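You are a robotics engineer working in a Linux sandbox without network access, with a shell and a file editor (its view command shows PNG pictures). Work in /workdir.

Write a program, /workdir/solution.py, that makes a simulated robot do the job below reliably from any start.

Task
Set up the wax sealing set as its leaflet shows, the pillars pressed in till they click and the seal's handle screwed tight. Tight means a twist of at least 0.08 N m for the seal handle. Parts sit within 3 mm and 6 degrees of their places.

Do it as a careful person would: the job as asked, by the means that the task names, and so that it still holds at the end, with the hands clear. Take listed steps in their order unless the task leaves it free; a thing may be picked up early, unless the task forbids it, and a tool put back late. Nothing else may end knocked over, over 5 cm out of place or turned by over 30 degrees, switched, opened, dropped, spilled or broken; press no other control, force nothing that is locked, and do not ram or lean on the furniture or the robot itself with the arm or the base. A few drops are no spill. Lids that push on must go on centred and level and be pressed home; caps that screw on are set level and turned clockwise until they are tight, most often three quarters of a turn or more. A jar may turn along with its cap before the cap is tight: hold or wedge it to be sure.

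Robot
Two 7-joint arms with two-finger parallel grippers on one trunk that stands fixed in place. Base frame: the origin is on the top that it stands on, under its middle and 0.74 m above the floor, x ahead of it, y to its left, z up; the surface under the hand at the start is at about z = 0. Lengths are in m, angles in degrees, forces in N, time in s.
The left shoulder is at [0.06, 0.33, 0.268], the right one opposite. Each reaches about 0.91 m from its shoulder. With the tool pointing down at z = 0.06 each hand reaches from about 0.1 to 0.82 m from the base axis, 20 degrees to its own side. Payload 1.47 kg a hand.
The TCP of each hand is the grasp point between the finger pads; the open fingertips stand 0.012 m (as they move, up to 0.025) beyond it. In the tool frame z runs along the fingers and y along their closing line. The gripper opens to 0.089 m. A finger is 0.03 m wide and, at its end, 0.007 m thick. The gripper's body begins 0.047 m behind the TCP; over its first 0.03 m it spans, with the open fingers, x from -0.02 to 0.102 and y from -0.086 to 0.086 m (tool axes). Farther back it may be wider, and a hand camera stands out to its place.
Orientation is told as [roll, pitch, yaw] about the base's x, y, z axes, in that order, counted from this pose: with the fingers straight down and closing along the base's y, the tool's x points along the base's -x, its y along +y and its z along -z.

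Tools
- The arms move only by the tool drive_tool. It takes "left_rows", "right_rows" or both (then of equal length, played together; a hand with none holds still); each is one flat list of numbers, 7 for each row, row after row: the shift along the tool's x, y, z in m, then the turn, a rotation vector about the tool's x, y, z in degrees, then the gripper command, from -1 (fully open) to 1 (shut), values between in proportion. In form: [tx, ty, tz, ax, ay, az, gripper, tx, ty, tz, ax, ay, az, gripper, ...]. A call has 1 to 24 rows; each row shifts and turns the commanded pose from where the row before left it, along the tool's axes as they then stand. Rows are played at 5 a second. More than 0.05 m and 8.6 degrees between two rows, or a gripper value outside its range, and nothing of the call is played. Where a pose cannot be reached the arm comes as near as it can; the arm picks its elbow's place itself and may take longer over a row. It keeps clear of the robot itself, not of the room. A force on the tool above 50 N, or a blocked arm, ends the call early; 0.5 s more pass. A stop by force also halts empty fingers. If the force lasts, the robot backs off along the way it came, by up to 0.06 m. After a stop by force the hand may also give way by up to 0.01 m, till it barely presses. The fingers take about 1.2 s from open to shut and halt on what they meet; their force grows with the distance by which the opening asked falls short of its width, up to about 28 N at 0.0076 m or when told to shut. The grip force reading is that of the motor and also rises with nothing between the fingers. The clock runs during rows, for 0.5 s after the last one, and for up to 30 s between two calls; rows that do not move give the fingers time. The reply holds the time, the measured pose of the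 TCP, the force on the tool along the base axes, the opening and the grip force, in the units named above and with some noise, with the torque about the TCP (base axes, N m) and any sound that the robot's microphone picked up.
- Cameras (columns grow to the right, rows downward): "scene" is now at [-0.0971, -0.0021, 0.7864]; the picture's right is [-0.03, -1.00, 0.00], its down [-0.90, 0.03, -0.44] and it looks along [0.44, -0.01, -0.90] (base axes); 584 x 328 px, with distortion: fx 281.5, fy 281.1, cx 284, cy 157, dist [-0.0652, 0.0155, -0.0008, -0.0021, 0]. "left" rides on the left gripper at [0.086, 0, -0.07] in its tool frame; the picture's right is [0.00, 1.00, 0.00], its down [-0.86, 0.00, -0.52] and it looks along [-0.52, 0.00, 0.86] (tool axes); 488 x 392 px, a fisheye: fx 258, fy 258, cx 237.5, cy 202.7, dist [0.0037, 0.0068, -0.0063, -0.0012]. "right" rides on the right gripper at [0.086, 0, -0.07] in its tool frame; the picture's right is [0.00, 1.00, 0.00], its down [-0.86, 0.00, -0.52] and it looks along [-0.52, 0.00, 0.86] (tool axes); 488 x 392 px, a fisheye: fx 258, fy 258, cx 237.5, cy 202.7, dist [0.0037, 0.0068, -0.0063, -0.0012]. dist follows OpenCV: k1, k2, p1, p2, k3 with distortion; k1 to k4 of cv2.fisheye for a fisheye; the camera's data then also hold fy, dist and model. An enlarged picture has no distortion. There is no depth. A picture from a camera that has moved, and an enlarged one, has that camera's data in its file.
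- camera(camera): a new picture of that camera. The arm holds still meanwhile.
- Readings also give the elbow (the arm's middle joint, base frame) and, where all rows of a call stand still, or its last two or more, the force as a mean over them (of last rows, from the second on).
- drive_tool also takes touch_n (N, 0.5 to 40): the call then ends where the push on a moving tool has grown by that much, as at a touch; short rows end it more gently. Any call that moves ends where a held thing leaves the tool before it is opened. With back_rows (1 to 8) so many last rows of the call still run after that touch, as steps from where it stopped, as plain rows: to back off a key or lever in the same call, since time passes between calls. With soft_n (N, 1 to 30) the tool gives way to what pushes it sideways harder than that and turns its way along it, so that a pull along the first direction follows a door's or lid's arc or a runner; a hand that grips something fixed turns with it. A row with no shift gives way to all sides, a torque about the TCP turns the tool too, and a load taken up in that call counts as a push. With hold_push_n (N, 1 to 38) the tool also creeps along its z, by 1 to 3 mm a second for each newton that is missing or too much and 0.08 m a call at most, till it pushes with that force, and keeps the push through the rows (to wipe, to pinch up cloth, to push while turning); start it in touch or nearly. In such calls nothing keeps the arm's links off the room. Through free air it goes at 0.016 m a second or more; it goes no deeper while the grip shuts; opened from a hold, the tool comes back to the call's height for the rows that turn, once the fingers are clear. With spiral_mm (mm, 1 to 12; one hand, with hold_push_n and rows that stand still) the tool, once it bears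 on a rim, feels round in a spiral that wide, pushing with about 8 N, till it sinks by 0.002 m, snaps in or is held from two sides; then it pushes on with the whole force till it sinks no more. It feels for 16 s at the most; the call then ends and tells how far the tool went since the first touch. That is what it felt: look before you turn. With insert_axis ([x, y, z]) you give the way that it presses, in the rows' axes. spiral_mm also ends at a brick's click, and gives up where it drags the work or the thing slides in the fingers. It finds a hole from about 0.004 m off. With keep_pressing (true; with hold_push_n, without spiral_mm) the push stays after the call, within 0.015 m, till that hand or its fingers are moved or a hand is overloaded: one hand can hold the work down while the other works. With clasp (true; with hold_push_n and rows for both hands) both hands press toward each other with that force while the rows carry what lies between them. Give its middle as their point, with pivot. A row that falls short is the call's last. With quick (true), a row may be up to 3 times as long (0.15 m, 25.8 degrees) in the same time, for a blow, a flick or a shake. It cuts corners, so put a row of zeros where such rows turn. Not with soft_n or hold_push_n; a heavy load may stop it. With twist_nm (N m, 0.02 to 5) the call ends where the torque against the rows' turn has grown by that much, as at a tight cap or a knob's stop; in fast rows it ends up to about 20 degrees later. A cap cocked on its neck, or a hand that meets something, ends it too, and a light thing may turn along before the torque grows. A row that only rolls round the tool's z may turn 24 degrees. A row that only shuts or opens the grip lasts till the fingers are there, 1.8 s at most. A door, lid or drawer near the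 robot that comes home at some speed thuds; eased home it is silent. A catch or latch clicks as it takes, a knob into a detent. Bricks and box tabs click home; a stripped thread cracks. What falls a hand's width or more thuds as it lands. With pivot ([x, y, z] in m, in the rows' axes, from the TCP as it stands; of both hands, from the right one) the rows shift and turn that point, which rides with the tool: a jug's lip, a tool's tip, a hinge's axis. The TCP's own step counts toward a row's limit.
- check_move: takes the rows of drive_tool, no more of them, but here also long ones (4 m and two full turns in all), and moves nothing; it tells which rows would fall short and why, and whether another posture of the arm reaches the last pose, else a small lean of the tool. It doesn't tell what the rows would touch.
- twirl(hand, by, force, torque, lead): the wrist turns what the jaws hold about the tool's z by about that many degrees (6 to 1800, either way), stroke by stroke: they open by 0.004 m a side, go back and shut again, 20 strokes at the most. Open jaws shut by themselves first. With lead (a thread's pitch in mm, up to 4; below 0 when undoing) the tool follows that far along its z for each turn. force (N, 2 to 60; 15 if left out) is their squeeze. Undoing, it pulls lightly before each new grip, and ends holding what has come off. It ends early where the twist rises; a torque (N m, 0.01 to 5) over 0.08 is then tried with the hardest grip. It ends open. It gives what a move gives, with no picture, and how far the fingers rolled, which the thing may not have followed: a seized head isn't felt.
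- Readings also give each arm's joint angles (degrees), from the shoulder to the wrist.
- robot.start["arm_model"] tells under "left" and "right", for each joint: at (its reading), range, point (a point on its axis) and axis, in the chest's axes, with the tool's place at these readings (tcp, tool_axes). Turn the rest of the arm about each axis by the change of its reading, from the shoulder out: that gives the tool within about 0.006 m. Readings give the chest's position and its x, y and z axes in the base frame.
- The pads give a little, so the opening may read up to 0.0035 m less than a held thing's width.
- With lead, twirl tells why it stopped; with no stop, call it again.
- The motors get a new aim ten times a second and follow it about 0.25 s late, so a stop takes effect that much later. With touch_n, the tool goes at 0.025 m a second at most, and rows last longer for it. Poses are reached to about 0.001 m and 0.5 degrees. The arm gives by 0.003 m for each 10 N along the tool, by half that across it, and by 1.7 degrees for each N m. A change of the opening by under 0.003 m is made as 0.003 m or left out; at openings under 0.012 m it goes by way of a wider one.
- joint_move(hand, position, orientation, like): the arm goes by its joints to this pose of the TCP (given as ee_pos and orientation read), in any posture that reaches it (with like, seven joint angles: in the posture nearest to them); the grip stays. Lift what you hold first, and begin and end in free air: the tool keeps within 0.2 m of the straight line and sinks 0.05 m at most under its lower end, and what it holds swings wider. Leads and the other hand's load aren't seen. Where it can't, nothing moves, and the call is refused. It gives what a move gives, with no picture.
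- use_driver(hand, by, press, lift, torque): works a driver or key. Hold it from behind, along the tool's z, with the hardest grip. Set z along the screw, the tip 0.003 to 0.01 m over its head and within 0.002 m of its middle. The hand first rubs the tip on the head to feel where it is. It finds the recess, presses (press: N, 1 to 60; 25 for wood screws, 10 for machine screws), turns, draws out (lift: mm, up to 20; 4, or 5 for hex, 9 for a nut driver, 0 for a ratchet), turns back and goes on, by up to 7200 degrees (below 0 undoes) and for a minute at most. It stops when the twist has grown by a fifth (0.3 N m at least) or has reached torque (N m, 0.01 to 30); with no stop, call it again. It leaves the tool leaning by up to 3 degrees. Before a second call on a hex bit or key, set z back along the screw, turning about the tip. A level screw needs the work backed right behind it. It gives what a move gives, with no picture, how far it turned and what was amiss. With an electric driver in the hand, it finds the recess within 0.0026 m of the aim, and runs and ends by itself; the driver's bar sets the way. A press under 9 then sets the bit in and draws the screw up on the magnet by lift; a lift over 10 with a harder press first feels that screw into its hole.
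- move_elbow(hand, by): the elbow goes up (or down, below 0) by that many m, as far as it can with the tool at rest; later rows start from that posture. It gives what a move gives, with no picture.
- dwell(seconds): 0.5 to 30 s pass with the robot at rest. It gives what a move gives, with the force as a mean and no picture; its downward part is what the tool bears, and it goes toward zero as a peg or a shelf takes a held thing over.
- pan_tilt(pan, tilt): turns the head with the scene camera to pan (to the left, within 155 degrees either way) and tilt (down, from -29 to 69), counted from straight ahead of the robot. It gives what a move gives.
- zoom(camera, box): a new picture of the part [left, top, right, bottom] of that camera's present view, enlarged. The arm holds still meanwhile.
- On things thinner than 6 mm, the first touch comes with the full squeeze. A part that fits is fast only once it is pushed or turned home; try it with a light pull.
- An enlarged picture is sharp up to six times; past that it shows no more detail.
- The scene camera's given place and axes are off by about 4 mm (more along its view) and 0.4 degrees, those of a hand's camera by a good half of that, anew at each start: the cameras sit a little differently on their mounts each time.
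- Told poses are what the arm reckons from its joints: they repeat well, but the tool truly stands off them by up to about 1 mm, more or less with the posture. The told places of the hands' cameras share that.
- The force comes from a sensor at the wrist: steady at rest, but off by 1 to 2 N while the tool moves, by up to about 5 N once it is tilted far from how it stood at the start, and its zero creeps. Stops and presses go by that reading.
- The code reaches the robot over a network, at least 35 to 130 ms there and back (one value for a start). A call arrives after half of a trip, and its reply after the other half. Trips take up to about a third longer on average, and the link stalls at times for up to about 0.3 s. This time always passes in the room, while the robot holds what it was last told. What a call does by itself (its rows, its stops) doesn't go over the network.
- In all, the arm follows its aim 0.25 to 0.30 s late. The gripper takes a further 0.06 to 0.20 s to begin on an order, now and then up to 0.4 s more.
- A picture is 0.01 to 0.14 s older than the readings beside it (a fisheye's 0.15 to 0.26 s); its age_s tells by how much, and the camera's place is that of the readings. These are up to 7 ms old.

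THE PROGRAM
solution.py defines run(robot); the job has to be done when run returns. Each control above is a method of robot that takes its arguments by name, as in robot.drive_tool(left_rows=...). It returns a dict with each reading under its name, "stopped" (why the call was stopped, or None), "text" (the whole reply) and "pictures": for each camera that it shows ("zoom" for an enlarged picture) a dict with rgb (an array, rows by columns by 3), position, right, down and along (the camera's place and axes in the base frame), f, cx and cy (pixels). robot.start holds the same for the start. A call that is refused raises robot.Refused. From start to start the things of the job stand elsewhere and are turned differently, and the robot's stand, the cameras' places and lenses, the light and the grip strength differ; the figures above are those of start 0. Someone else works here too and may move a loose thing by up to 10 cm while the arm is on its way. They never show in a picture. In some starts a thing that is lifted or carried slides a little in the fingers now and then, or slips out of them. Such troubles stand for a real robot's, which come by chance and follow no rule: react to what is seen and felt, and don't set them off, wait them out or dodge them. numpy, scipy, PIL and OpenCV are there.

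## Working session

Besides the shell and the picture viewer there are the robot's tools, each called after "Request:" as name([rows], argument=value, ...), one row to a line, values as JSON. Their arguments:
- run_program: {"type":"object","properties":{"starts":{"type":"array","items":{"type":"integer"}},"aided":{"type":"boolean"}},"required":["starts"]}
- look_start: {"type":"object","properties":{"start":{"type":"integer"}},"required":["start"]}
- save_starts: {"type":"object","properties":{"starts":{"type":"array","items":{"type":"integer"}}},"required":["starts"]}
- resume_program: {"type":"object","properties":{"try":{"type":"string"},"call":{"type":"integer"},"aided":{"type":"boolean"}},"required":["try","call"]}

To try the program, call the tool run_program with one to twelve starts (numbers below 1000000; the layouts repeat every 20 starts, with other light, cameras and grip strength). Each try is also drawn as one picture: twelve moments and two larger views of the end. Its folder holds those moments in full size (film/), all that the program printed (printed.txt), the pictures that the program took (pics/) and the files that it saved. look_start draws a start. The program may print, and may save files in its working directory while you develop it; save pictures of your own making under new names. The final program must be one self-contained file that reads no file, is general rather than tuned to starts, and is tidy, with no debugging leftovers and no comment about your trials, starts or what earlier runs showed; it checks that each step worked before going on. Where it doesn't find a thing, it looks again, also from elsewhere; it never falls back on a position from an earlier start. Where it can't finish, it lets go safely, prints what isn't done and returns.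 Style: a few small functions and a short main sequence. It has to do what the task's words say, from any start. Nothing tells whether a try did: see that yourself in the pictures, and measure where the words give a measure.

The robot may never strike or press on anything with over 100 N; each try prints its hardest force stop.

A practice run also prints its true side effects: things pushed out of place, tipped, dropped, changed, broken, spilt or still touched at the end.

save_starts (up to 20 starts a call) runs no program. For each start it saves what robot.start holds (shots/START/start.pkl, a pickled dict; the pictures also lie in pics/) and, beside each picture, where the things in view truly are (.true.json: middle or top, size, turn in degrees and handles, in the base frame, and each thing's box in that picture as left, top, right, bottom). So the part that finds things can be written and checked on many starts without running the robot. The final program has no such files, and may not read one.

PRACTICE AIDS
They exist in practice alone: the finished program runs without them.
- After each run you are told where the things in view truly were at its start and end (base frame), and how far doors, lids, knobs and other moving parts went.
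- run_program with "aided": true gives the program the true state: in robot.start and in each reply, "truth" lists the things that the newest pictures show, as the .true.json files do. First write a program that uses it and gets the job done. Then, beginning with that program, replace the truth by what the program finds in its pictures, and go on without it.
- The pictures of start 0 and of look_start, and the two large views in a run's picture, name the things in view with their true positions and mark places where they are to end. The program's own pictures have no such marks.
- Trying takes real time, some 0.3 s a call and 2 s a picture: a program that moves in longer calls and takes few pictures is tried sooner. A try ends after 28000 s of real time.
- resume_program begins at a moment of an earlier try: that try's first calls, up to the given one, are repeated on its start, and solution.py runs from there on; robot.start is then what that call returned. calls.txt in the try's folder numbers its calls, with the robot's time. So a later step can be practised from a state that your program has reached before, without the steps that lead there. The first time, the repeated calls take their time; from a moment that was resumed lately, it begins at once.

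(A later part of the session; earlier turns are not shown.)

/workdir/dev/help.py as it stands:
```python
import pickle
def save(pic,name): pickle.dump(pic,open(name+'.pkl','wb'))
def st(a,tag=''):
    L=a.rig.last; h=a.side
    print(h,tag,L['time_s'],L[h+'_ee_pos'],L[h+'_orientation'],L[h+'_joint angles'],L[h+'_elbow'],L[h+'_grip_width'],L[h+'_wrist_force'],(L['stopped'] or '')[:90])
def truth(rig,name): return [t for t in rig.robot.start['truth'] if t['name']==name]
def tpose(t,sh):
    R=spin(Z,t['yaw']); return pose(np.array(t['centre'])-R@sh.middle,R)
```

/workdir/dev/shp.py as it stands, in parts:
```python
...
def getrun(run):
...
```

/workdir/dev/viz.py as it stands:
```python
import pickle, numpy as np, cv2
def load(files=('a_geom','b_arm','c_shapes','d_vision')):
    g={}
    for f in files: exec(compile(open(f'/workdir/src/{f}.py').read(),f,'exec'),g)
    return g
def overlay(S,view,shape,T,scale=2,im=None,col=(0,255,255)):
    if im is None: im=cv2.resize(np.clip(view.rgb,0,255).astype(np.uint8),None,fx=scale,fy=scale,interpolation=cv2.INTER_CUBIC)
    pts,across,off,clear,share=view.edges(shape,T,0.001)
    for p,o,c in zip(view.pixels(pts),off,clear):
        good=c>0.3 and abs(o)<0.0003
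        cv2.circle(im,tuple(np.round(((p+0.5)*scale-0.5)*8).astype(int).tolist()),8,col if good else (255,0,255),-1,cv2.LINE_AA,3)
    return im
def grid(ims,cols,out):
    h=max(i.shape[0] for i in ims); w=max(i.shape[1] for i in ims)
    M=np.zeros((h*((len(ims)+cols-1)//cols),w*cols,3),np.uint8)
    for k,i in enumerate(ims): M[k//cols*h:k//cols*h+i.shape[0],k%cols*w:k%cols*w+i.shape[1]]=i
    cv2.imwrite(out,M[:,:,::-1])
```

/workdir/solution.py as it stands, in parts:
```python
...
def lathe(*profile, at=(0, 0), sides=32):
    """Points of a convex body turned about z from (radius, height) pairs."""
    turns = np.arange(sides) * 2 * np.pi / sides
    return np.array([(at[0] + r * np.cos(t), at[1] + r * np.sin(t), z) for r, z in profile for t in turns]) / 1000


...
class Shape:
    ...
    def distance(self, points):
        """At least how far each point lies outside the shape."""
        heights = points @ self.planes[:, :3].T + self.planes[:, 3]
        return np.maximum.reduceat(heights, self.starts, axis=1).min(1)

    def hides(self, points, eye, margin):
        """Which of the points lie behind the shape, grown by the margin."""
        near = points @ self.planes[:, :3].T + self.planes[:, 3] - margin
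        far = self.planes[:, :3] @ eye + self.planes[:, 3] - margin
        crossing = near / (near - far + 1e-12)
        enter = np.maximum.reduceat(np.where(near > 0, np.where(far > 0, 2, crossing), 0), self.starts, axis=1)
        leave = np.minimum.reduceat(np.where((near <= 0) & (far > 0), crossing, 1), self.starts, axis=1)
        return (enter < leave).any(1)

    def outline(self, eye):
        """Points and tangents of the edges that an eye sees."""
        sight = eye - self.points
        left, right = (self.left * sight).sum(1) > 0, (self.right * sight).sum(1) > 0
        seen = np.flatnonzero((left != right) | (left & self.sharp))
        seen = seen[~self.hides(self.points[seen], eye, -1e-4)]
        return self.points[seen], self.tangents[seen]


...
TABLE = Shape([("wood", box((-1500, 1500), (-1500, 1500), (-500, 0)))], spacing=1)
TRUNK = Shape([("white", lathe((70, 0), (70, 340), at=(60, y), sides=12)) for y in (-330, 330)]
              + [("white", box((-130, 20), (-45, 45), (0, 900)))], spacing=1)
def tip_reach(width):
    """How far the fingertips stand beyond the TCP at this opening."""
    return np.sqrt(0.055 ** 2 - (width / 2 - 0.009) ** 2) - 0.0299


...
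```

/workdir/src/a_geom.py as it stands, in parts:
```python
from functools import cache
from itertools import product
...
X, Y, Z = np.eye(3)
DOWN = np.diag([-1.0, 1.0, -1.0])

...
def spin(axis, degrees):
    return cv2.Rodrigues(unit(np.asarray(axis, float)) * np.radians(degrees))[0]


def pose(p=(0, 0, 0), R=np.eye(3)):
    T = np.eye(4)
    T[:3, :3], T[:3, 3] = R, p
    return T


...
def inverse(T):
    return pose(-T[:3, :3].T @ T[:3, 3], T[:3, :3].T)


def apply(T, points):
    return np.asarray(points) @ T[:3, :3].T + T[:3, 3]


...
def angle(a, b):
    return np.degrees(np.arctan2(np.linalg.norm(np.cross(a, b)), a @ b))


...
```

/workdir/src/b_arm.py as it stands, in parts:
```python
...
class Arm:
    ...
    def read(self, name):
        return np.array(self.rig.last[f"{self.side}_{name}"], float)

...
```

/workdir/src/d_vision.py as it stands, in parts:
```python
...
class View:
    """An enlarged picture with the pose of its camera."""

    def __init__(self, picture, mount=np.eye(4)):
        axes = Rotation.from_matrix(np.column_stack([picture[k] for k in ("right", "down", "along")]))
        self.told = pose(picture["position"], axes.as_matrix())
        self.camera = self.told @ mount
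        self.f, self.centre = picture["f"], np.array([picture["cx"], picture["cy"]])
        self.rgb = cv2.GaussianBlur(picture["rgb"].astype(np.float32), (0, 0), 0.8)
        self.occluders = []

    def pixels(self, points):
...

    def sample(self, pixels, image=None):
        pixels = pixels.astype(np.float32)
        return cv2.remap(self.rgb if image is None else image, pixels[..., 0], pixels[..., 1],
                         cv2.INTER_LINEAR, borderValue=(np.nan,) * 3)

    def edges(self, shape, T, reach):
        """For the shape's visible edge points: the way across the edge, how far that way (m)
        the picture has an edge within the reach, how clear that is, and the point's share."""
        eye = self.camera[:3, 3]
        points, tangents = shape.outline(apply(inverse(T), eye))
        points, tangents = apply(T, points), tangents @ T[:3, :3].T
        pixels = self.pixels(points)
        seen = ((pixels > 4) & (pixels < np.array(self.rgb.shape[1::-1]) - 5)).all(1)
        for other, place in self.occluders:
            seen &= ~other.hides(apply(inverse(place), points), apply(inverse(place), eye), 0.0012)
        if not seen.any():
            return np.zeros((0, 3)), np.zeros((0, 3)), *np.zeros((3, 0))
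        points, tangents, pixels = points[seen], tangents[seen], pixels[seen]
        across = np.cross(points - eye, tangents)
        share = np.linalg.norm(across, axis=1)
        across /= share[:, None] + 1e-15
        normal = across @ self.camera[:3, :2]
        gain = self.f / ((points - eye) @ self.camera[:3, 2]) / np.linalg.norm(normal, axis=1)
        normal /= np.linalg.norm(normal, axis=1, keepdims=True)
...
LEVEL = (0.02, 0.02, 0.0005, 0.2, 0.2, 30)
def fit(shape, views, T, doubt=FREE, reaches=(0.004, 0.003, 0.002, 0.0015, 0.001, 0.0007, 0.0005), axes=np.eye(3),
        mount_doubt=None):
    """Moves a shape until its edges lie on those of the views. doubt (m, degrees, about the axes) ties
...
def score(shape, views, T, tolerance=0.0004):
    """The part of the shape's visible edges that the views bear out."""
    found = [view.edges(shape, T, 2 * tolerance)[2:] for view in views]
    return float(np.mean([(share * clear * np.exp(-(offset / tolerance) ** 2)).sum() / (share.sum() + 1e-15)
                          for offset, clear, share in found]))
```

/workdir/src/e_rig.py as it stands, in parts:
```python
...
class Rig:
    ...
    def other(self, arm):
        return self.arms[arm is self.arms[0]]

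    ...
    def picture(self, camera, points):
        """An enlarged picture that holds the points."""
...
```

View /tmp/a.png

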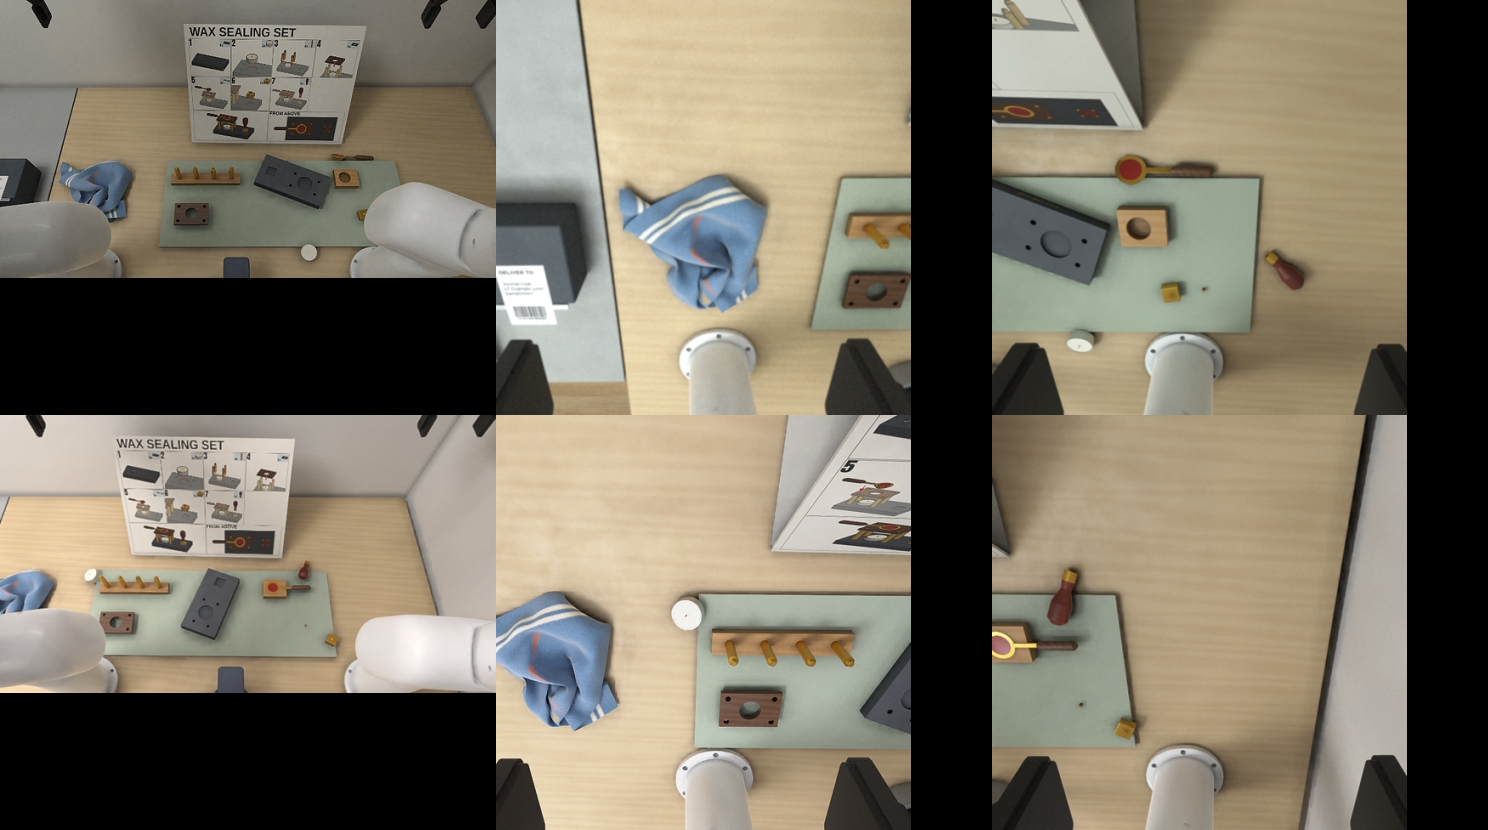

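```bash
cd /workdir && cat > src/c_shapes.py <<'E'


# ---------------------------------------------------------------- shapes (given in mm, kept in m)

# Bounds on redness log(R/G), on log(R/G) + log(B/G), and on log brightness over the picture's median.
COLOURS = {"brass": ((-0.08, -2, -2), (0.6, -0.38, 2)), "red": ((0.36, 0.15, -2), (0.85, 0.75, -0.1)),
           "wax": ((0.4, 0.45, -2), (2, 2, 2)), "walnut": ((0.12, -0.07, -2), (0.4, 0.2, -0.1)),
           "slate": ((-0.12, -0.1, -1.4), (0.08, 0.12, -0.2)), "white": ((-0.04, -0.13, 0.04), (0.11, 0.1, 2)),
           "green": ((-0.14, -0.35, -0.7), (0.04, -0.04, 0.5))}


def box(xs, ys, zs):
    return np.array(list(product(xs, ys, zs))) / 1000


def lathe(*profile, at=(0, 0), sides=32):
    """Points of a convex body turned about z from (radius, height) pairs."""
    turns = np.arange(sides) * 2 * np.pi / sides
    return np.array([(at[0] + r * np.cos(t), at[1] + r * np.sin(t), z) for r, z in profile for t in turns]) / 1000


def creases(points, spacing):
    """Samples along the edges of a convex body: place, step along the edge, and the normals on both sides."""
    hull, samples = ConvexHull(points), []
    normals = hull.equations[:, :3]
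    for i, (triangle, others) in enumerate(zip(hull.simplices, hull.neighbors)):
        for k, j in enumerate(others):
            if j > i and normals[i] @ normals[j] < 0.9999:
                a, b = points[np.delete(triangle, k)]
                n = max(1, round(np.linalg.norm(b - a) / spacing))
                samples += [(a + (b - a) * (s + 0.5) / n, (b - a) / n, normals[i], normals[j]) for s in range(n)]
    return np.array(samples)


class Shape:
    """A thing made of convex pieces, some of a known colour, with the mouths of holes on its top."""

    def __init__(self, pieces, mouths=(), spacing=0.001, flat=False):
        self.corners = np.vstack([points for _, points in pieces])
        self.middle = (self.corners.min(0) + self.corners.max(0)) / 2
        self.radius = np.linalg.norm(self.corners - self.middle, axis=1).max()
        planes = [np.unique(ConvexHull(points).equations.round(7), axis=0) for _, points in pieces]
        self.planes, self.starts = np.vstack(planes), np.cumsum([0] + [len(p) for p in planes[:-1]])
        samples = [creases(points, spacing) for _, points in pieces]
        probes, inset = [], max(0.002, 0.03 * self.radius)
        for (colour, points), edge in zip(pieces, samples):
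            if colour:
                centre, half = points.mean(0), np.ptp(points, axis=0) / 2
                rim = RANDOM.choice(edge[:, 0], 32) - centre
                probes += [(*p, list(COLOURS).index(colour), 1) for p in centre + rim * np.maximum(0.6, 1 - inset / half)]
                if flat:
                    probes += [(*p, list(COLOURS).index(colour), -1)
                               for p in centre + rim * (1 + np.array([1, 1, 0]) * (inset + 0.008) / half)]
        self.probes = np.array(probes)
        for mouth in mouths:
            edge = creases(np.vstack([mouth, mouth.mean(0) - Z]), spacing)
            samples.append([(p, step, Z, 0 * Z) for p, step, _, _ in edge if abs(step[2]) < 1e-9])
        self.points, self.tangents, self.left, self.right = np.transpose(np.concatenate(samples), (1, 0, 2))
        self.sharp = (self.left * self.right).sum(1) < 0.5

    def distance(self, points):
        """At least how far each point lies outside the shape."""
        heights = points @ self.planes[:, :3].T + self.planes[:, 3]
        return np.maximum.reduceat(heights, self.starts, axis=1).min(1)

    def hides(self, points, eye, margin):
        """Which of the points lie behind the shape, grown by the margin."""
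        near = points @ self.planes[:, :3].T + self.planes[:, 3] - margin
        far = self.planes[:, :3] @ eye + self.planes[:, 3] - margin
        crossing = near / (near - far + 1e-12)
        enter = np.maximum.reduceat(np.where(near > 0, np.where(far > 0, 2, crossing), 0), self.starts, axis=1)
        leave = np.minimum.reduceat(np.where((near <= 0) & (far > 0), crossing, 1), self.starts, axis=1)
        return (enter < leave).any(1)

    def outline(self, eye):
        """Points and tangents of the edges that an eye sees."""
        sight = eye - self.points
        left, right = (self.left * sight).sum(1) > 0, (self.right * sight).sum(1) > 0
        seen = np.flatnonzero((left != right) | (left & self.sharp))
        seen = seen[~self.hides(self.points[seen], eye, -1e-4)]
        return self.points[seen], self.tangents[seen]


WELL, POCKET = np.array([-34, 0]), np.array([58, 0])
HOLES = [np.array([x, y]) for x in (-32, 32) for y in (-19, 19)]
SHEET = np.vstack([box((-210, 210), (0, 2), (0,)), box((-210, 210), (185, 187), (265,))])

SLATE = Shape([("slate", box((-88, 88), (-45, 45), (0, 20)))],
              [lathe((19.7, 20), at=WELL), box(POCKET[0] + np.array([-12.5, 12.5]), (-12.5, 12.5), (20,))]
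              + [lathe((3.6, 20), at=WELL + hole) for hole in HOLES], spacing=0.003, flat=True)
TEA_LIGHT = Shape([(None, lathe((19, 0), (19, 15.7))), ("white", lathe((18, 14), (18, 15)))], flat=True)
PILLAR = Shape([("brass", lathe((6, 6), (6, 56))), (None, lathe((2.7, 0), (3.5, 0.8), (3.5, 61.2), (2.7, 62)))])
PLATE = Shape([("walnut", box((-42, 42), (-28, 28), (0, 8)))],
              [lathe((15.2, 8))] + [lathe((4, 8), at=hole) for hole in HOLES], spacing=0.002, flat=True)
SPOON = Shape([(None, lathe((8, 0), (13, 11))), ("brass", lathe((18.5, 11), (18.5, 12.5))),
               ("wax", lathe((13.5, 12), (13.5, 12.7))), ("brass", box((17, 50), (-2.8, 2.8), (11.2, 13))),
               ("walnut", lathe((3.7, 48), (6.1, 54.5), (6.1, 94), (3.7, 97.5), at=(-13, 0)) @ spin(Y, -90))])
DIE = Shape([("brass", box((-12, 12), (-12, 12), (0, 13.5))), (None, lathe((2.5, 13.5), (2.5, 22), (1.5, 23)))])
HANDLE = Shape([("brass", lathe((7.5, 0), (7.5, 12))), ("red", lathe((7.5, 12), (6, 22))),
                ("red", lathe((6, 22), (12.2, 41), (12.5, 58.5), (6.3, 66)))])

BOARD = Shape([("green", box((-310, 310), (-120, 120), (0, 8)))], spacing=0.005, flat=True)
HOLDERS = Shape([(None, box((-291, -114), (45, 75), (8, 24))), (None, box((135, 195), (35, 85), (8, 24))),
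                 (None, box((-268, -200), (-66, -14), (8, 15.5))),
                 (None, lathe((2.5, 8), (2.5, 17), at=(240, -40), sides=8))], spacing=0.003)
LEAFLET = Shape([("white", SHEET), (None, np.vstack([SHEET, box((-210, 210), (193,), (0,))]))], spacing=0.008, flat=True)
TABLE = Shape([(None, box((-1500, 1500), (-1500, 1500), (-500, 0)))], spacing=1)
TRUNK = Shape([(None, lathe(*profile, at=(60, y), sides=12)) for y in (-330, 330)
               for profile in (((62, 0), (62, 22)), ((45, 0), (70, 200), (70, 340)))]
              + [(None, box((-130, 20), (-45, 45), (0, 700)))], spacing=1)


def tip_reach(width):
    """How far the fingertips stand beyond the TCP at this opening."""
    return np.sqrt(0.055 ** 2 - (width / 2 - 0.009) ** 2) - 0.0299


@cache
def hand_shape(width_mm):
    """The hand in its tool frame, and a cloud of points all over it and its camera."""
    w, tip = width_mm / 2, 1000 * tip_reach(width_mm / 1000)
    blocks = [((-22, 22), (-50, 50), (-80, -46)), ((-56, 38), (-50, 56), (-190, -80)), ((-45, 45), (-45, 45), (-290, -190))]
    for s in (-1, 1):
        blocks += [((-15.5, 15.5), (s * w, s * (w + 7)), (tip - 40, tip)), ((-8, 8), (s * w, s * (w + 43)), (-80, tip - 55)),
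                   ((-8, 8), (s * (w + 7), s * (w + 14)), (tip - 40, tip - 8)),
                   ((-17, 17), (s * (w + 1), s * (w + 20)), (-46, tip - 38))]
    shape = Shape([(None, box(*block)) for block in blocks], spacing=1)
    shape.cloud = np.vstack([box(*[np.linspace(a, b, int(abs(b - a) / (5 - min(block[2]) / 10)) + 2) for a, b in block])
                             for block in blocks + [((70, 102), (-16, 16), (-95, -58))]])
    return shape
E
sed -i 's/^DOWN = np.diag(\[-1.0, 1.0, -1.0\])/&\nRANDOM = np.random.default_rng(0)/' src/a_geom.py
python3 - <<'E'
s=open('/workdir/src/d_vision.py').read()
s=s.replace('''    def __init__(self, picture, mount=np.eye(4)):''','''    def __init__(self, picture, mount=np.eye(4), tint=np.ones(3)):''')
s=s.replace('''        self.rgb = cv2.GaussianBlur(picture["rgb"].astype(np.float32), (0, 0), 0.8)
        self.occluders = []
''','''        self.rgb = cv2.GaussianBlur((picture["rgb"] / tint).astype(np.float32), (0, 0), 0.8)
        self.occluders = []

    @cached_property
    def colours(self):
        """For each of COLOURS, how well each pixel has it; the picture's border has none."""
        light = np.log(self.rgb + 4)
        red, green, blue = light.transpose(2, 0, 1)
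        traits = np.dstack([red - green, red + blue - 2 * green, light.mean(2) - np.median(light.mean(2))])
        maps = np.array([np.clip(0.5 + np.minimum(traits - low, high - traits) / (0.05, 0.06, 0.15), 0, 1).min(2)
                         for low, high in COLOURS.values()], np.float32)
        maps[:, [0, -1]] = maps[:, :, [0, -1]] = 0
        return maps
''')
s=s.replace('''    def sample(self, pixels, image=None):
        pixels = pixels.astype(np.float32)
        return cv2.remap(self.rgb if image is None else image, pixels[..., 0], pixels[..., 1],
                         cv2.INTER_LINEAR, borderValue=(np.nan,) * 3)
''','''    def sample(self, pixels):
        return cv2.remap(self.rgb, pixels.astype(np.float32), None, cv2.INTER_LINEAR, borderValue=(np.nan,) * 3)

    def hidden(self, points):
        covered = np.zeros(len(points), bool)
        for shape, T in self.occluders:
            covered |= shape.hides(apply(inverse(T), points), apply(inverse(T), self.camera[:3, 3]), 0.0012)
        return covered

    def likeness(self, shape, turns, middles):
        """For many poses of the shape at once, how well its colours are where they would show."""
        offsets, kinds, signs = shape.probes[:, :3] - shape.middle, shape.probes[:, 3].astype(int), shape.probes[:, 4]
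        pixels = self.pixels(middles[:, None] + offsets @ turns.transpose(0, 2, 1))
        x, y = np.clip(pixels + 0.5, 0, np.array(self.rgb.shape[1::-1]) - 1).astype(int).transpose(2, 0, 1)
        return np.maximum(0, self.colours[kinds, y, x] @ signs / (signs > 0).sum())

    def guesses(self, shape, rests, ground, count):
        """Random poses of the shape, at rest on the ground, that put one of its colours on a pixel that has it."""
        probes = shape.probes[shape.probes[:, 4] > 0]
        probes = probes[RANDOM.integers(len(probes), size=count)]
        turns = Rotation.from_rotvec(RANDOM.uniform(0, 2 * np.pi, (count, 1)) * Z).as_matrix()
        which = RANDOM.integers(len(rests), size=count)
        turns = turns @ np.array(rests)[which]
        heights = ground - np.array([((shape.corners - shape.middle) @ R[2]).min() for R in rests])[which]
        offsets, rays = np.einsum("nij,nj->ni", turns, probes[:, :3] - shape.middle), np.ones((count, 3))
        for kind in np.unique(probes[:, 3]):
            pixels = np.argwhere(self.colours[int(kind)] > 0.5)[:, ::-1]
            pixels = np.vstack([pixels, self.centre])
            rays[probes[:, 3] == kind, :2] = (RANDOM.choice(pixels, (probes[:, 3] == kind).sum()) - self.centre) / self.f
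        eye, rays = self.camera[:3, 3], rays @ self.camera[:3, :3].T
        return turns, eye + rays * ((heights + offsets[:, 2] - eye[2]) / rays[:, 2])[:, None] - offsets
''')
s=s.replace('''        for other, place in self.occluders:
            seen &= ~other.hides(apply(inverse(place), points), apply(inverse(place), eye), 0.0012)
''','''        seen &= ~self.hidden(points)
        tangents = tangents / (np.linalg.norm(np.cross(points - eye, tangents), axis=1).sum() + 1e-15)
''')
s=s.replace('''    return float(np.mean([(share * clear * np.exp(-(offset / tolerance) ** 2)).sum() / (share.sum() + 1e-15)
                          for offset, clear, share in found]))''','''    return float(np.mean([(share * clear * np.exp(-(offset / tolerance) ** 2)).sum() / max(share.sum(), 0.4)
                          for offset, clear, share in found]))''')
s+='''

def search(shape, views, rests, ground, allowed, wobble=(6, 6, 10), lift=0.004):
    """The pose at which the shape's colours fit the views best, of those whose middle is allowed, and how well."""
    guesses = [view.guesses(shape, rests, ground, 3000) for view in views]
    turns, middles = (np.concatenate(item) for item in zip(*guesses))
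    for scale in (1.5, 1, 1, 0.7, 0.5, 0.3, 0):
        merit = np.array([view.likeness(shape, turns, middles) for view in views]) * allowed(middles)
        best = np.argsort(-(merit ** 2).sum(0))[:int(1 + 80 * scale)]
        parents = np.tile(best, 16)
        spread = scale * (np.arange(len(parents)) >= len(best))[:, None]
        twists = np.radians(wobble) * spread * RANDOM.normal(size=(len(parents), 3))
        shifts = np.array([0.001 + 0.04 * shape.radius] * 2 + [lift]) * spread * RANDOM.normal(size=(len(parents), 3))
        turns, middles = Rotation.from_rotvec(twists).as_matrix() @ turns[parents], middles[parents] + shifts
    return pose(middles[0] - turns[0] @ shape.middle, turns[0]), merit[:, best[0]].max()
'''
open('/workdir/src/d_vision.py','w').write(s)
s=open('/workdir/src/a_geom.py').read()
s=s.replace('from functools import cache','from functools import cache, cached_property')
open('/workdir/src/a_geom.py','w').write(s)
E
cat > dev/t6.py <<'E'
import sys; sys.path.insert(0,'/workdir/dev')
from shp import *
for run in sys.argv[1:]:
    r=getrun(run); D=r['D']; tr=r['tr']
    def err(n,sh,T): 
        t=min(tr(n),key=lambda t:np.linalg.norm(apply(T,sh.middle)-t['centre']))
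        return (apply(T,sh.middle)-t['centre'])*1000, round(float(np.degrees(np.arctan2(T[1,0],T[0,0]))-t['yaw']+180)%360-180,1), round(angle(T[:3,2],Z)), t['tilt']
    anyw=lambda m:np.ones(len(m))
    wide=View(D['wide']); t0=time.time()
    TB,s=search(BOARD,[wide],[np.eye(3)],0,anyw,(0,0,2),0); print(run,'board',s,*err('sealing project board',BOARD,TB),round(time.time()-t0,2))
    TB,s=fit(BOARD,[wide],TB,LEVEL,reaches=(.02,.01,.006,.004,.002)); print('  fit',s,*err('sealing project board',BOARD,TB))
    TL,s=search(LEAFLET,[wide],[np.eye(3)],0,lambda m:m[:,0]>0.4,(0,0,2),0); print('  leaflet',s,*err('sealing leaflet',LEAFLET,TL))
    TL,s=fit(LEAFLET,[wide],TL,LEVEL,reaches=(.02,.01,.006,.004,.002)); print('  fit',s,*err('sealing leaflet',LEAFLET,TL))
    def tint(p):
        v=View(p); c=v.sample(v.pixels(apply(TB,box(np.arange(-300,300,8),np.arange(-110,110,8),(8,))))[None])[0]
        return np.exp(np.nanmedian(np.log((c+4)/(c[:,1:2]+4)),0)-(-0.04,0,-0.12))
    tn={'scene':tint(D['wide']),'left':tint(D['parkleft']),'right':tint(D['parkright'])}; print(tn)
    vs=[View(p,np.eye(4),tn['scene']) for p in D['scene']]; hv=[View(D['park'+s],r['M'][s],tn[s]) for s in('left','right')]
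    TB,s=fit(BOARD,hv,TB,LEVEL,reaches=(.012,.006,.004,.002,.001,.001)); print('  fit hands',s,*err('sealing project board',BOARD,TB))
    _,s=fit(BOARD,vs,TB,(1e-5,)*6,reaches=(.012,.006,.004,.002,.001,.001),mount_doubt=(.005,)*3+(.5,)*3); print('  scene',s)
    vs+=hv; found=[]
    for n,sh,rests in [('slate foot',SLATE,[np.eye(3)]),('tea light',TEA_LIGHT,[np.eye(3)]),('stove plate',PLATE,[np.eye(3)]),('melting spoon',SPOON,[np.eye(3)]),('seal handle',HANDLE,[np.eye(3),spin(Y,84)])]+[('brass pillar',PILLAR,[np.eye(3),spin(Y,90)])]*4+[('seal die',DIE,[np.eye(3)])]*2:
        def allowed(m):
            ok=(m[:,0]<0.5)&(m[:,0]>0.03)&(abs(m[:,1])<0.6)&(m[:,2]>0)&(m[:,2]<0.06)
            for s_,T in found+[(LEAFLET,TL),(TRUNK,pose())]: ok&=s_.distance(apply(inverse(T),m))>0.005
            return ok
        t0=time.time(); T,s=search(sh,vs,rests,0.008,allowed); found.append((sh,T)); print('  ',n,round(s,2),*err(n,sh,T),round(time.time()-t0,2))
E
OMP_NUM_THREADS=1 python3 dev/t6.py 017_start9 017_start12 017_start16
```

```text
017_start9 board 0.8133867583237588 [-6.92  6.6  -8.  ] -178.7 0 0 0.13
  fit 0.16875289186326042 [-8.19 -3.67 -8.04] 179.9 0 0
  leaflet 0.6570160862529519 [-39.33  -0.11  -0.5 ] -2.3 0 0
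  fit 0.2617957234132631 [-49.36   2.9   -0.51] -0.1 0 0
{'scene': array([1.  , 1.  , 0.99]), 'left': array([0.98, 1.  , 0.98]), 'right': array([0.96, 1.  , 1.01])}
  fit hands 0.21547446680470034 [ 0.61 -3.62 -8.18] -179.8 0 0
  scene 0.42613983712462666
   slate foot 0.99 [-0.35 -3.14  3.91] -178.3 7 0 0.7
   tea light 0.98 [ 2.34 -1.99  3.45] 115.7 17 14 0.23
   stove plate 0.96 [-0.56 -2.51  1.41] -179.5 3 0 0.24
   melting spoon 0.89 [ 4.52 -0.66  1.22] -0.8 23 43 0.49
   seal handle 0.94 [1.93 0.01 4.6 ] 153.4 85 82 0.44
   brass pillar 1.0 [ 3.86 -2.8  -7.  ] 134.7 0 0 0.14
   brass pillar 1.0 [ 0.53 -3.28 -9.08] -21.6 14 0 0.14
   brass pillar 1.0 [-2.6  -3.2  -3.07] -157.7 1 0 0.15
   brass pillar 1.0 [ 13.54  -3.59 -13.6 ] -100.4 16 0 0.16
   seal die 0.97 [-2.48 -3.6  -2.06] 73.7 61 0 0.17
   seal die 0.72 [117.93 378.71  -2.75] 0.5 8 0 0.17
017_start12 board 1.0 [ 1.59 13.28 -8.  ] 0.3 0 0 0.11
  fit 0.2488775208110919 [ 1.88  8.22 -8.11] 0.1 0 0
  leaflet 0.6547275763587095 [-6.87 13.26 -0.5 ] -5.3 0 0
  fit 0.2233735653575676 [-1.31  5.91 -0.54] -3.5 0 0
{'scene': array([1.03, 1.  , 1.02]), 'left': array([1.01, 1.  , 1.  ]), 'right': array([1.04, 1.  , 1.02])}
  fit hands 0.23395781166175977 [ 1.36  0.81 -8.12] 0.5 0 0
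  scene 0.49731764985691884
   slate foot 0.99 [2.88 2.13 1.99] 1.1 5 0 0.61
   tea light 1.0 [-1.19  3.44  4.35] 87.4 27 0 0.23
   stove plate 1.0 [-0.54  0.17  0.67] 0.8 5 0 0.23
   melting spoon 0.9 [2.23 2.13 0.41] 0.3 6 0 0.49
   seal handle 0.97 [ 1.55 -0.3   0.  ] -120.6 83 83 0.36
   brass pillar 1.0 [ 4.19  1.5  -7.  ] -108.5 0 0 0.14
   brass pillar 1.0 [-1.07  1.03 -1.85] 159.2 1 0 0.14
   brass pillar 1.0 [-0.07  1.49 -2.54] -158.1 8 0 0.15
   brass pillar 1.0 [-8.29  0.11  8.77] -167.5 24 0 0.16
   seal die 1.0 [-4.25 -0.79 -4.15] 86.4 23 44 0.16
   seal die 0.72 [ 86.57 456.31  -0.27] 73.2 41 44 0.16
017_start16 board 0.9117124526528642 [10.66 14.58 -8.  ] 0.2 0 0 0.11
  fit 0.35010658544752643 [ 6.63  6.41 -8.06] -0.5 0 0
  leaflet 0.5486389598809183 [-58.23   9.98  -0.5 ] 165.6 0 0
  fit 0.06759803652355695 [-64.83  11.95  -0.51] 164.5 0 0
{'scene': array([1.02, 1.  , 1.01]), 'left': array([0.99, 1.  , 1.03]), 'right': array([0.99, 1.  , 1.02])}
  fit hands 0.33425322522461237 [-0.74  0.32 -7.85] -0.4 0 0
  scene 0.41085607323931367
   slate foot 1.0 [-1.76  2.69  3.93] -179.6 6 0 0.6
   tea light 0.98 [-0.79 -0.49 -2.01] 39.0 38 16 0.22
   stove plate 1.0 [-0.53  1.12  2.16] 0.0 8 0 0.22
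   melting spoon 0.88 [-1.43  5.22  0.61] 1.0 4 0 0.48
   seal handle 1.0 [-2.46  3.32 -3.13] -141.7 59 72 0.35
   brass pillar 0.94 [ 3.55  5.77 -4.84] -118.6 9 0 0.13
   brass pillar 1.0 [ -7.54  -1.81 -11.97] -4.2 4 0 0.14
   brass pillar 0.96 [-3.97 -0.53  1.92] -134.6 10 0 0.14
   brass pillar 1.0 [-148.1  -429.84  -35.22] 117.1 30 0 0.15
   seal die 0.94 [ -2.74  -5.25 -10.21] 106.5 36 0 0.15
   seal die 0.94 [ 1.38 -5.95  1.42] 152.3 35 0 0.16
```

```bash
cd /workdir && python3 - <<'E'
s=open('/workdir/src/c_shapes.py').read()
s=s.replace('''           "green": ((-0.14, -0.35, -0.7), (0.04, -0.04, 0.5))}''','''           "green": ((-0.14, -0.35, -0.7), (0.04, -0.04, 0.5)), "pale": ((-0.06, -0.13, -0.35), (0.08, 0.15, 2))}''')
s=s.replace('LEAFLET = Shape([("white", SHEET)','LEAFLET = Shape([("pale", SHEET)')
s=s.replace('TRUNK = Shape([(None, lathe','TRUNK = Shape([("white", lathe')
s=s.replace('''        self.corners = np.vstack([points for _, points in pieces])''','''        self.pieces, self.corners = pieces, np.vstack([points for _, points in pieces])''')
s=s.replace('Shape([(None, box(*block))','Shape([("slate", box(*block))')
open('/workdir/src/c_shapes.py','w').write(s)
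s=open('/workdir/src/d_vision.py').read()
s=s.replace('''    @cached_property
    def colours(self):
        """For each of COLOURS, how well each pixel has it; the picture's border has none."""
''','''    def colour(self, occluders):
        """Notes for each of COLOURS how well each pixel has it, leaving out what the known things account for."""
''')
s=s.replace('''        maps = np.array([np.clip(0.5 + np.minimum(traits - low, high - traits) / (0.05, 0.06, 0.15), 0, 1).min(2)
                         for low, high in COLOURS.values()], np.float32)
        maps[:, [0, -1]] = maps[:, :, [0, -1]] = 0
        return maps
''','''        maps = {name: np.clip(0.5 + np.minimum(traits - low, high - traits) / (0.05, 0.06, 0.15), 0, 1).min(2)
                for name, (low, high) in COLOURS.items()}
        for shape, T in occluders:
            for name, points in shape.pieces:
                points = apply(T, points)
                points = points[(points - self.camera[:3, 3]) @ self.camera[:3, 2] > 0.02]
                if name and len(points):
                    cv2.fillConvexPoly(maps[name], cv2.convexHull(self.pixels(points).astype(np.int32)), 0)
        self.occluders, self.colours = occluders, np.array(list(maps.values()))
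        self.colours[:, [0, -1]] = self.colours[:, :, [0, -1]] = 0
''')
s=s.replace("allowed(middles)","allowed(turns, middles)")
open('/workdir/src/d_vision.py','w').write(s)
s=open('/workdir/src/a_geom.py').read()
s=s.replace('from functools import cache, cached_property','from functools import cache')
open('/workdir/src/a_geom.py','w').write(s)
s=open('/workdir/dev/t6.py').read()
s=s.replace("anyw=lambda m:np.ones(len(m))","anyw=lambda t,m:t[:,0,1]>0.8").replace("wide=View(D['wide']);","wide=View(D['wide']); wide.colour([]);").replace("lambda m:m[:,0]>0.4","lambda t,m:(t[:,0,1]>0.9)&(m[:,0]<TB[0,3]+0.4)")
s=s.replace("def allowed(m):","for v in vs: v.colour(found+[(TRUNK,pose())])\n        def allowed(t,m):").replace("in found+[(LEAFLET,TL),(TRUNK,pose())]: ok","in [(LEAFLET,TL),(TRUNK,pose())]: ok").replace("0.008,allowed)","0.008,allowed,(1,1,10))")
open('/workdir/dev/t6.py','w').write(s)
E
OMP_NUM_THREADS=1 python3 dev/t6.py 017_start9 017_start12 017_start16 | grep -v "^{"
```

```text
017_start9 board 0.8840684851010641 [-8.46  4.06 -8.  ] -0.7 0 0 0.03
  fit 0.10979894072158623 [-8.38 -3.66 -8.06] -0.2 0 0
  leaflet 0.5891829013824463 [ 2.15 -2.65 -0.5 ] 8.8 0 0
  fit 0.14545433128434251 [-3.57 -1.73 -0.51] 1.5 0 0
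  fit hands 0.21558469618325077 [ 0.61 -3.61 -8.19] 0.2 0 0
  scene 0.42676171083101466
   slate foot 0.95 [ 2.62 -0.91  2.66] 0.9 2 0 0.26
   tea light 0.98 [ 0.78 -1.88  0.81] 51.1 6 14 0.22
   stove plate 1.0 [-0.24 -2.48 -1.86] 179.9 3 0 0.22
   melting spoon 0.86 [ 3.01  1.08 -3.55] 2.5 2 43 0.49
   seal handle 0.94 [-4.27 -2.07 -8.19] 98.6 85 82 0.32
   brass pillar 1.0 [  8.88  -2.82 -15.8 ] -156.3 2 0 0.11
   brass pillar 1.0 [ 4.23 -3.   -7.  ] -160.3 0 0 0.12
   brass pillar 1.0 [-3.06 -3.86 -3.37] -169.4 0 0 0.12
   brass pillar 0.82 [-108.36 -324.13  -35.53] 38.4 85 0 0.12
   seal die 0.72 [-2.12  4.26 -1.92] 44.4 3 0 0.12
   seal die 0.72 [111.   411.91  14.37] -173.3 2 0 0.12
017_start12 board 1.0 [ 0.68 13.19 -8.  ] 0.7 0 0 0.03
  fit 0.24888282443221627 [ 1.88  8.21 -8.11] 0.1 0 0
  leaflet 0.5594660878181459 [-0.5   8.64 -0.5 ] -1.4 0 0
  fit 0.28731740729379907 [ 4.27 10.57 -0.51] -0.4 0 0
  fit hands 0.23441627545126487 [ 1.35  0.8  -8.12] 0.4 0 0
  scene 0.4968810684915105
   slate foot 1.0 [ 3.45 -0.72  1.26] -0.9 2 0 0.26
   tea light 1.0 [0.64 1.32 3.97] 109.5 1 0 0.22
   stove plate 1.0 [-1.1   0.94  1.11] 1.6 1 0 0.25
   melting spoon 0.93 [ 2.12  1.77 -0.15] 0.5 2 0 0.52
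   seal handle 0.97 [ 1.66 -0.75  0.3 ] 157.3 83 83 0.35
   brass pillar 1.0 [ 2.08  1.61 -8.5 ] -111.0 2 0 0.11
   brass pillar 1.0 [-1.24  0.84 -1.54] -168.2 3 0 0.12
   brass pillar 1.0 [ 0.16  2.19 -3.17] 21.8 1 0 0.12
   brass pillar 0.95 [ -0.09   2.06 -13.36] -140.0 1 0 0.12
   seal die 1.0 [-5.26  2.07 -9.93] 102.3 2 44 0.12
   seal die 0.37 [108.21 501.81  -1.6 ] 49.1 3 44 0.11
017_start16 board 0.9185970862706503 [ 9.52 12.97 -8.  ] 0.3 0 0 0.03
  fit 0.34990306178077957 [ 6.63  6.4  -8.07] -0.5 0 0
  leaflet 0.6003811240196228 [23.59 16.4  -0.5 ] 8.3 0 0
  fit 0.11765046092726156 [16.66 12.28 -0.49] 2.1 0 0
  fit hands 0.33424675821429867 [-0.74  0.32 -7.85] -0.4 0 0
  scene 0.4109432251163715
   slate foot 1.0 [1.01 2.92 0.  ] -178.0 2 0 0.25
   tea light 0.85 [  79.96 -334.15    3.71] 59.3 4 16 0.22
   stove plate 0.89 [-2.25  2.25  2.66] 179.9 7 0 0.22
   melting spoon 0.88 [-1.34  3.83  0.54] 0.1 1 0 0.48
   seal handle 0.98 [-2.14  3.13 -1.92] -141.6 82 72 0.32
   brass pillar 0.94 [-7.72 -1.46 -4.45] 98.2 3 0 0.11
   brass pillar 0.91 [ 5.3   6.08 -5.33] -85.8 1 0 0.12
   brass pillar 1.0 [-2.65 -0.98 -1.95] -116.6 0 0 0.11
   brass pillar 0.99 [0.33 4.31 0.83] 40.0 4 0 0.12
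   seal die 1.0 [-0.1   3.43  0.4 ] -94.9 3 0 0.11
   seal die 0.56 [131.45 455.84   2.13] 150.5 3 0 0.12
```

```bash
cd /workdir && cat > dev/t7.py <<'E'
import sys; sys.path.insert(0,'/workdir/dev')
from shp import *
ims=[]
for run in ['017_start12','017_start16']:
    r=getrun(run); D=r['D']; tr=r['tr']; t=tr('sealing leaflet')[0]; print(t)
    TL=tpose(t,LEAFLET); TB=tpose(tr('sealing project board')[0],BOARD); TB[2,3]=0
    w=View(D['wide']); fit(BOARD,[w],TB,(1e-5,)*6,reaches=(.012,.006,.004,.002,.001,.001),mount_doubt=(.005,)*3+(.5,)*3)
    im=overlay(S,w,LEAFLET,TL,3); ims.append(overlay(S,w,BOARD,TB,3,im)[0:640,380:1280])
    s='right' if run[-1]=='2' else 'left'
    ims.append(overlay(S,View(D['park'+s],r['M'][s]),LEAFLET,TL,2)[:640,:900] if s=='right' else overlay(S,View(D['park'+s],r['M'][s]),LEAFLET,TL,2)[:640,76:])
grid([cv2.resize(i,None,fx=.7,fy=.7,interpolation=cv2.INTER_AREA) for i in ims],2,'/tmp/a.png')
E
python3 dev/t7.py
```

```text
{'name': 'sealing leaflet', 'centre': [0.498, -0.062, 0.133], 'size': [0.42, 0.193, 0.265], 'yaw': -88.0, 'tilt': 0, 'foot_top_z': [0.0, 0.265]}
{'name': 'sealing leaflet', 'centre': [0.508, 0.068, 0.133], 'size': [0.42, 0.193, 0.265], 'yaw': -91.0, 'tilt': 0, 'foot_top_z': [0.0, 0.265]}
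```

View /tmp/a.png

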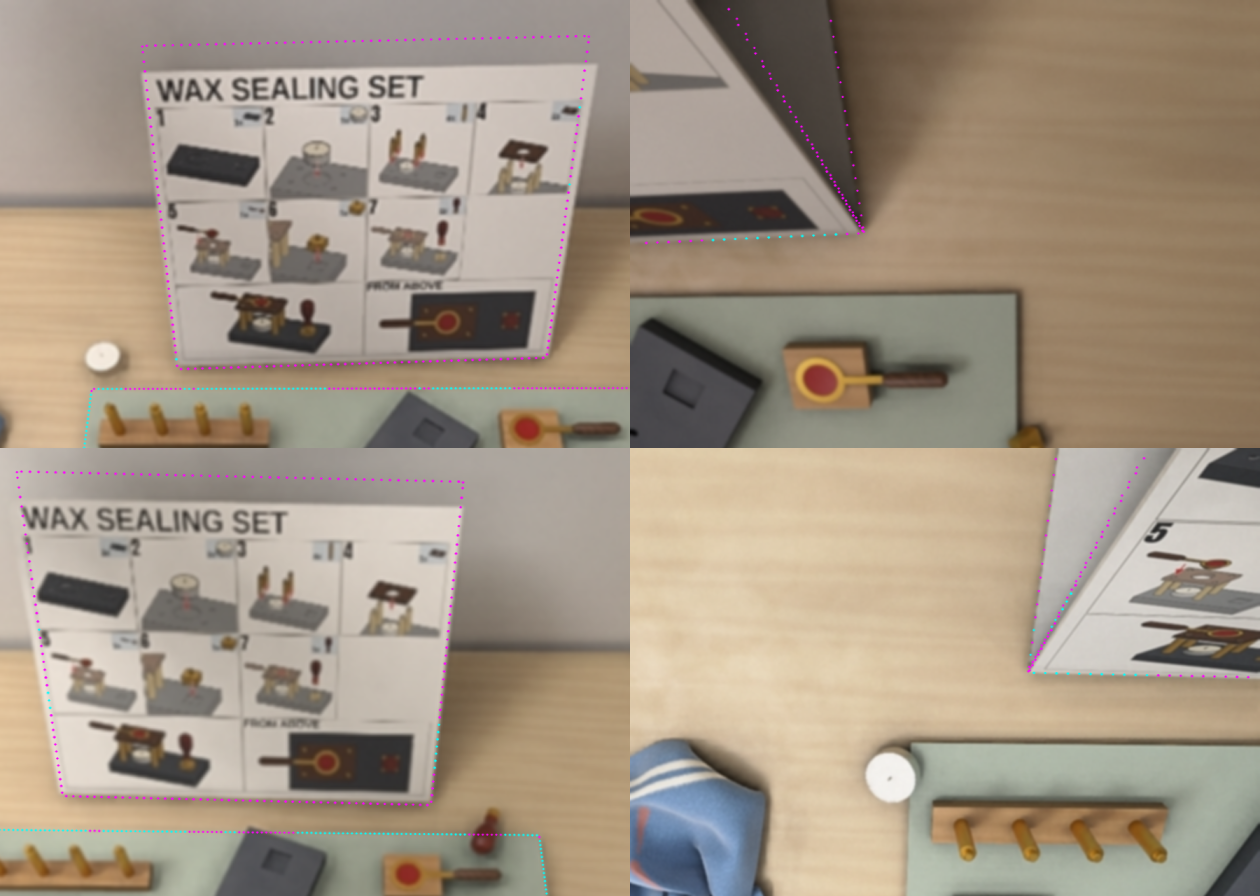

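```bash
cd /workdir && cat > dev/t8.py <<'E'
import sys; sys.path.insert(0,'/workdir/dev')
from shp import *
its=[]
for run in ['017_start9','017_start12','017_start16']:
    r=getrun(run); D=r['D']; tr=r['tr']; t=tr('sealing leaflet')[0]
    TL=tpose(t,LEAFLET); TB=tpose(tr('sealing project board')[0],BOARD); TB[2,3]=0
    w=View(D['wide']); fit(BOARD,[w],TB,(1e-5,)*6,reaches=(.012,.006,.004,.002,.001,.001),mount_doubt=(.005,)*3+(.5,)*3)
    its.append(([w]+[View(D['park'+s],r['M'][s]) for s in('left','right')],TL))
for top in range(110,160,5):
    SH=np.vstack([box((-210, 210), (0, 2), (0,)), box((-210, 210), (top,top+2), (265,))])
    L=Shape([(None, np.vstack([SH, box((-210, 210), (193,), (0,))]))], spacing=0.008)
    o=[]
    for vs,T in its:
        T1,s=fit(L,vs,T,LEVEL,reaches=(.008,.006,.004,.002,.002)); o.append((round(score(L,vs,T1,.0015),2),((T1-T)[:2,3]*1000).round()))
    print(top,o)
E
python3 dev/t8.py
```

```text
110 [(0.22, array([2., 0.])), (0.24, array([ 4., -0.])), (0.18, array([-0.,  3.]))]
115 [(0.2, array([2., 0.])), (0.23, array([ 4., -0.])), (0.16, array([-0.,  3.]))]
120 [(0.21, array([ 2., -0.])), (0.24, array([ 4., -0.])), (0.16, array([-0.,  3.]))]
125 [(0.22, array([ 2., -0.])), (0.24, array([ 4., -0.])), (0.17, array([-0.,  3.]))]
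130 [(0.28, array([ 2., -0.])), (0.25, array([ 4., -0.])), (0.16, array([-1.,  3.]))]
135 [(0.32, array([ 2., -0.])), (0.33, array([ 4., -0.])), (0.22, array([-0.,  3.]))]
140 [(0.29, array([2., 0.])), (0.3, array([ 4., -0.])), (0.26, array([-0.,  3.]))]
145 [(0.4, array([ 2., -1.])), (0.39, array([4., 0.])), (0.32, array([2., 3.]))]
150 [(0.36, array([ 1., -0.])), (0.36, array([1., 0.])), (0.3, array([-0.,  3.]))]
155 [(0.3, array([2., 0.])), (0.32, array([4., 0.])), (0.24, array([-1.,  4.]))]
```

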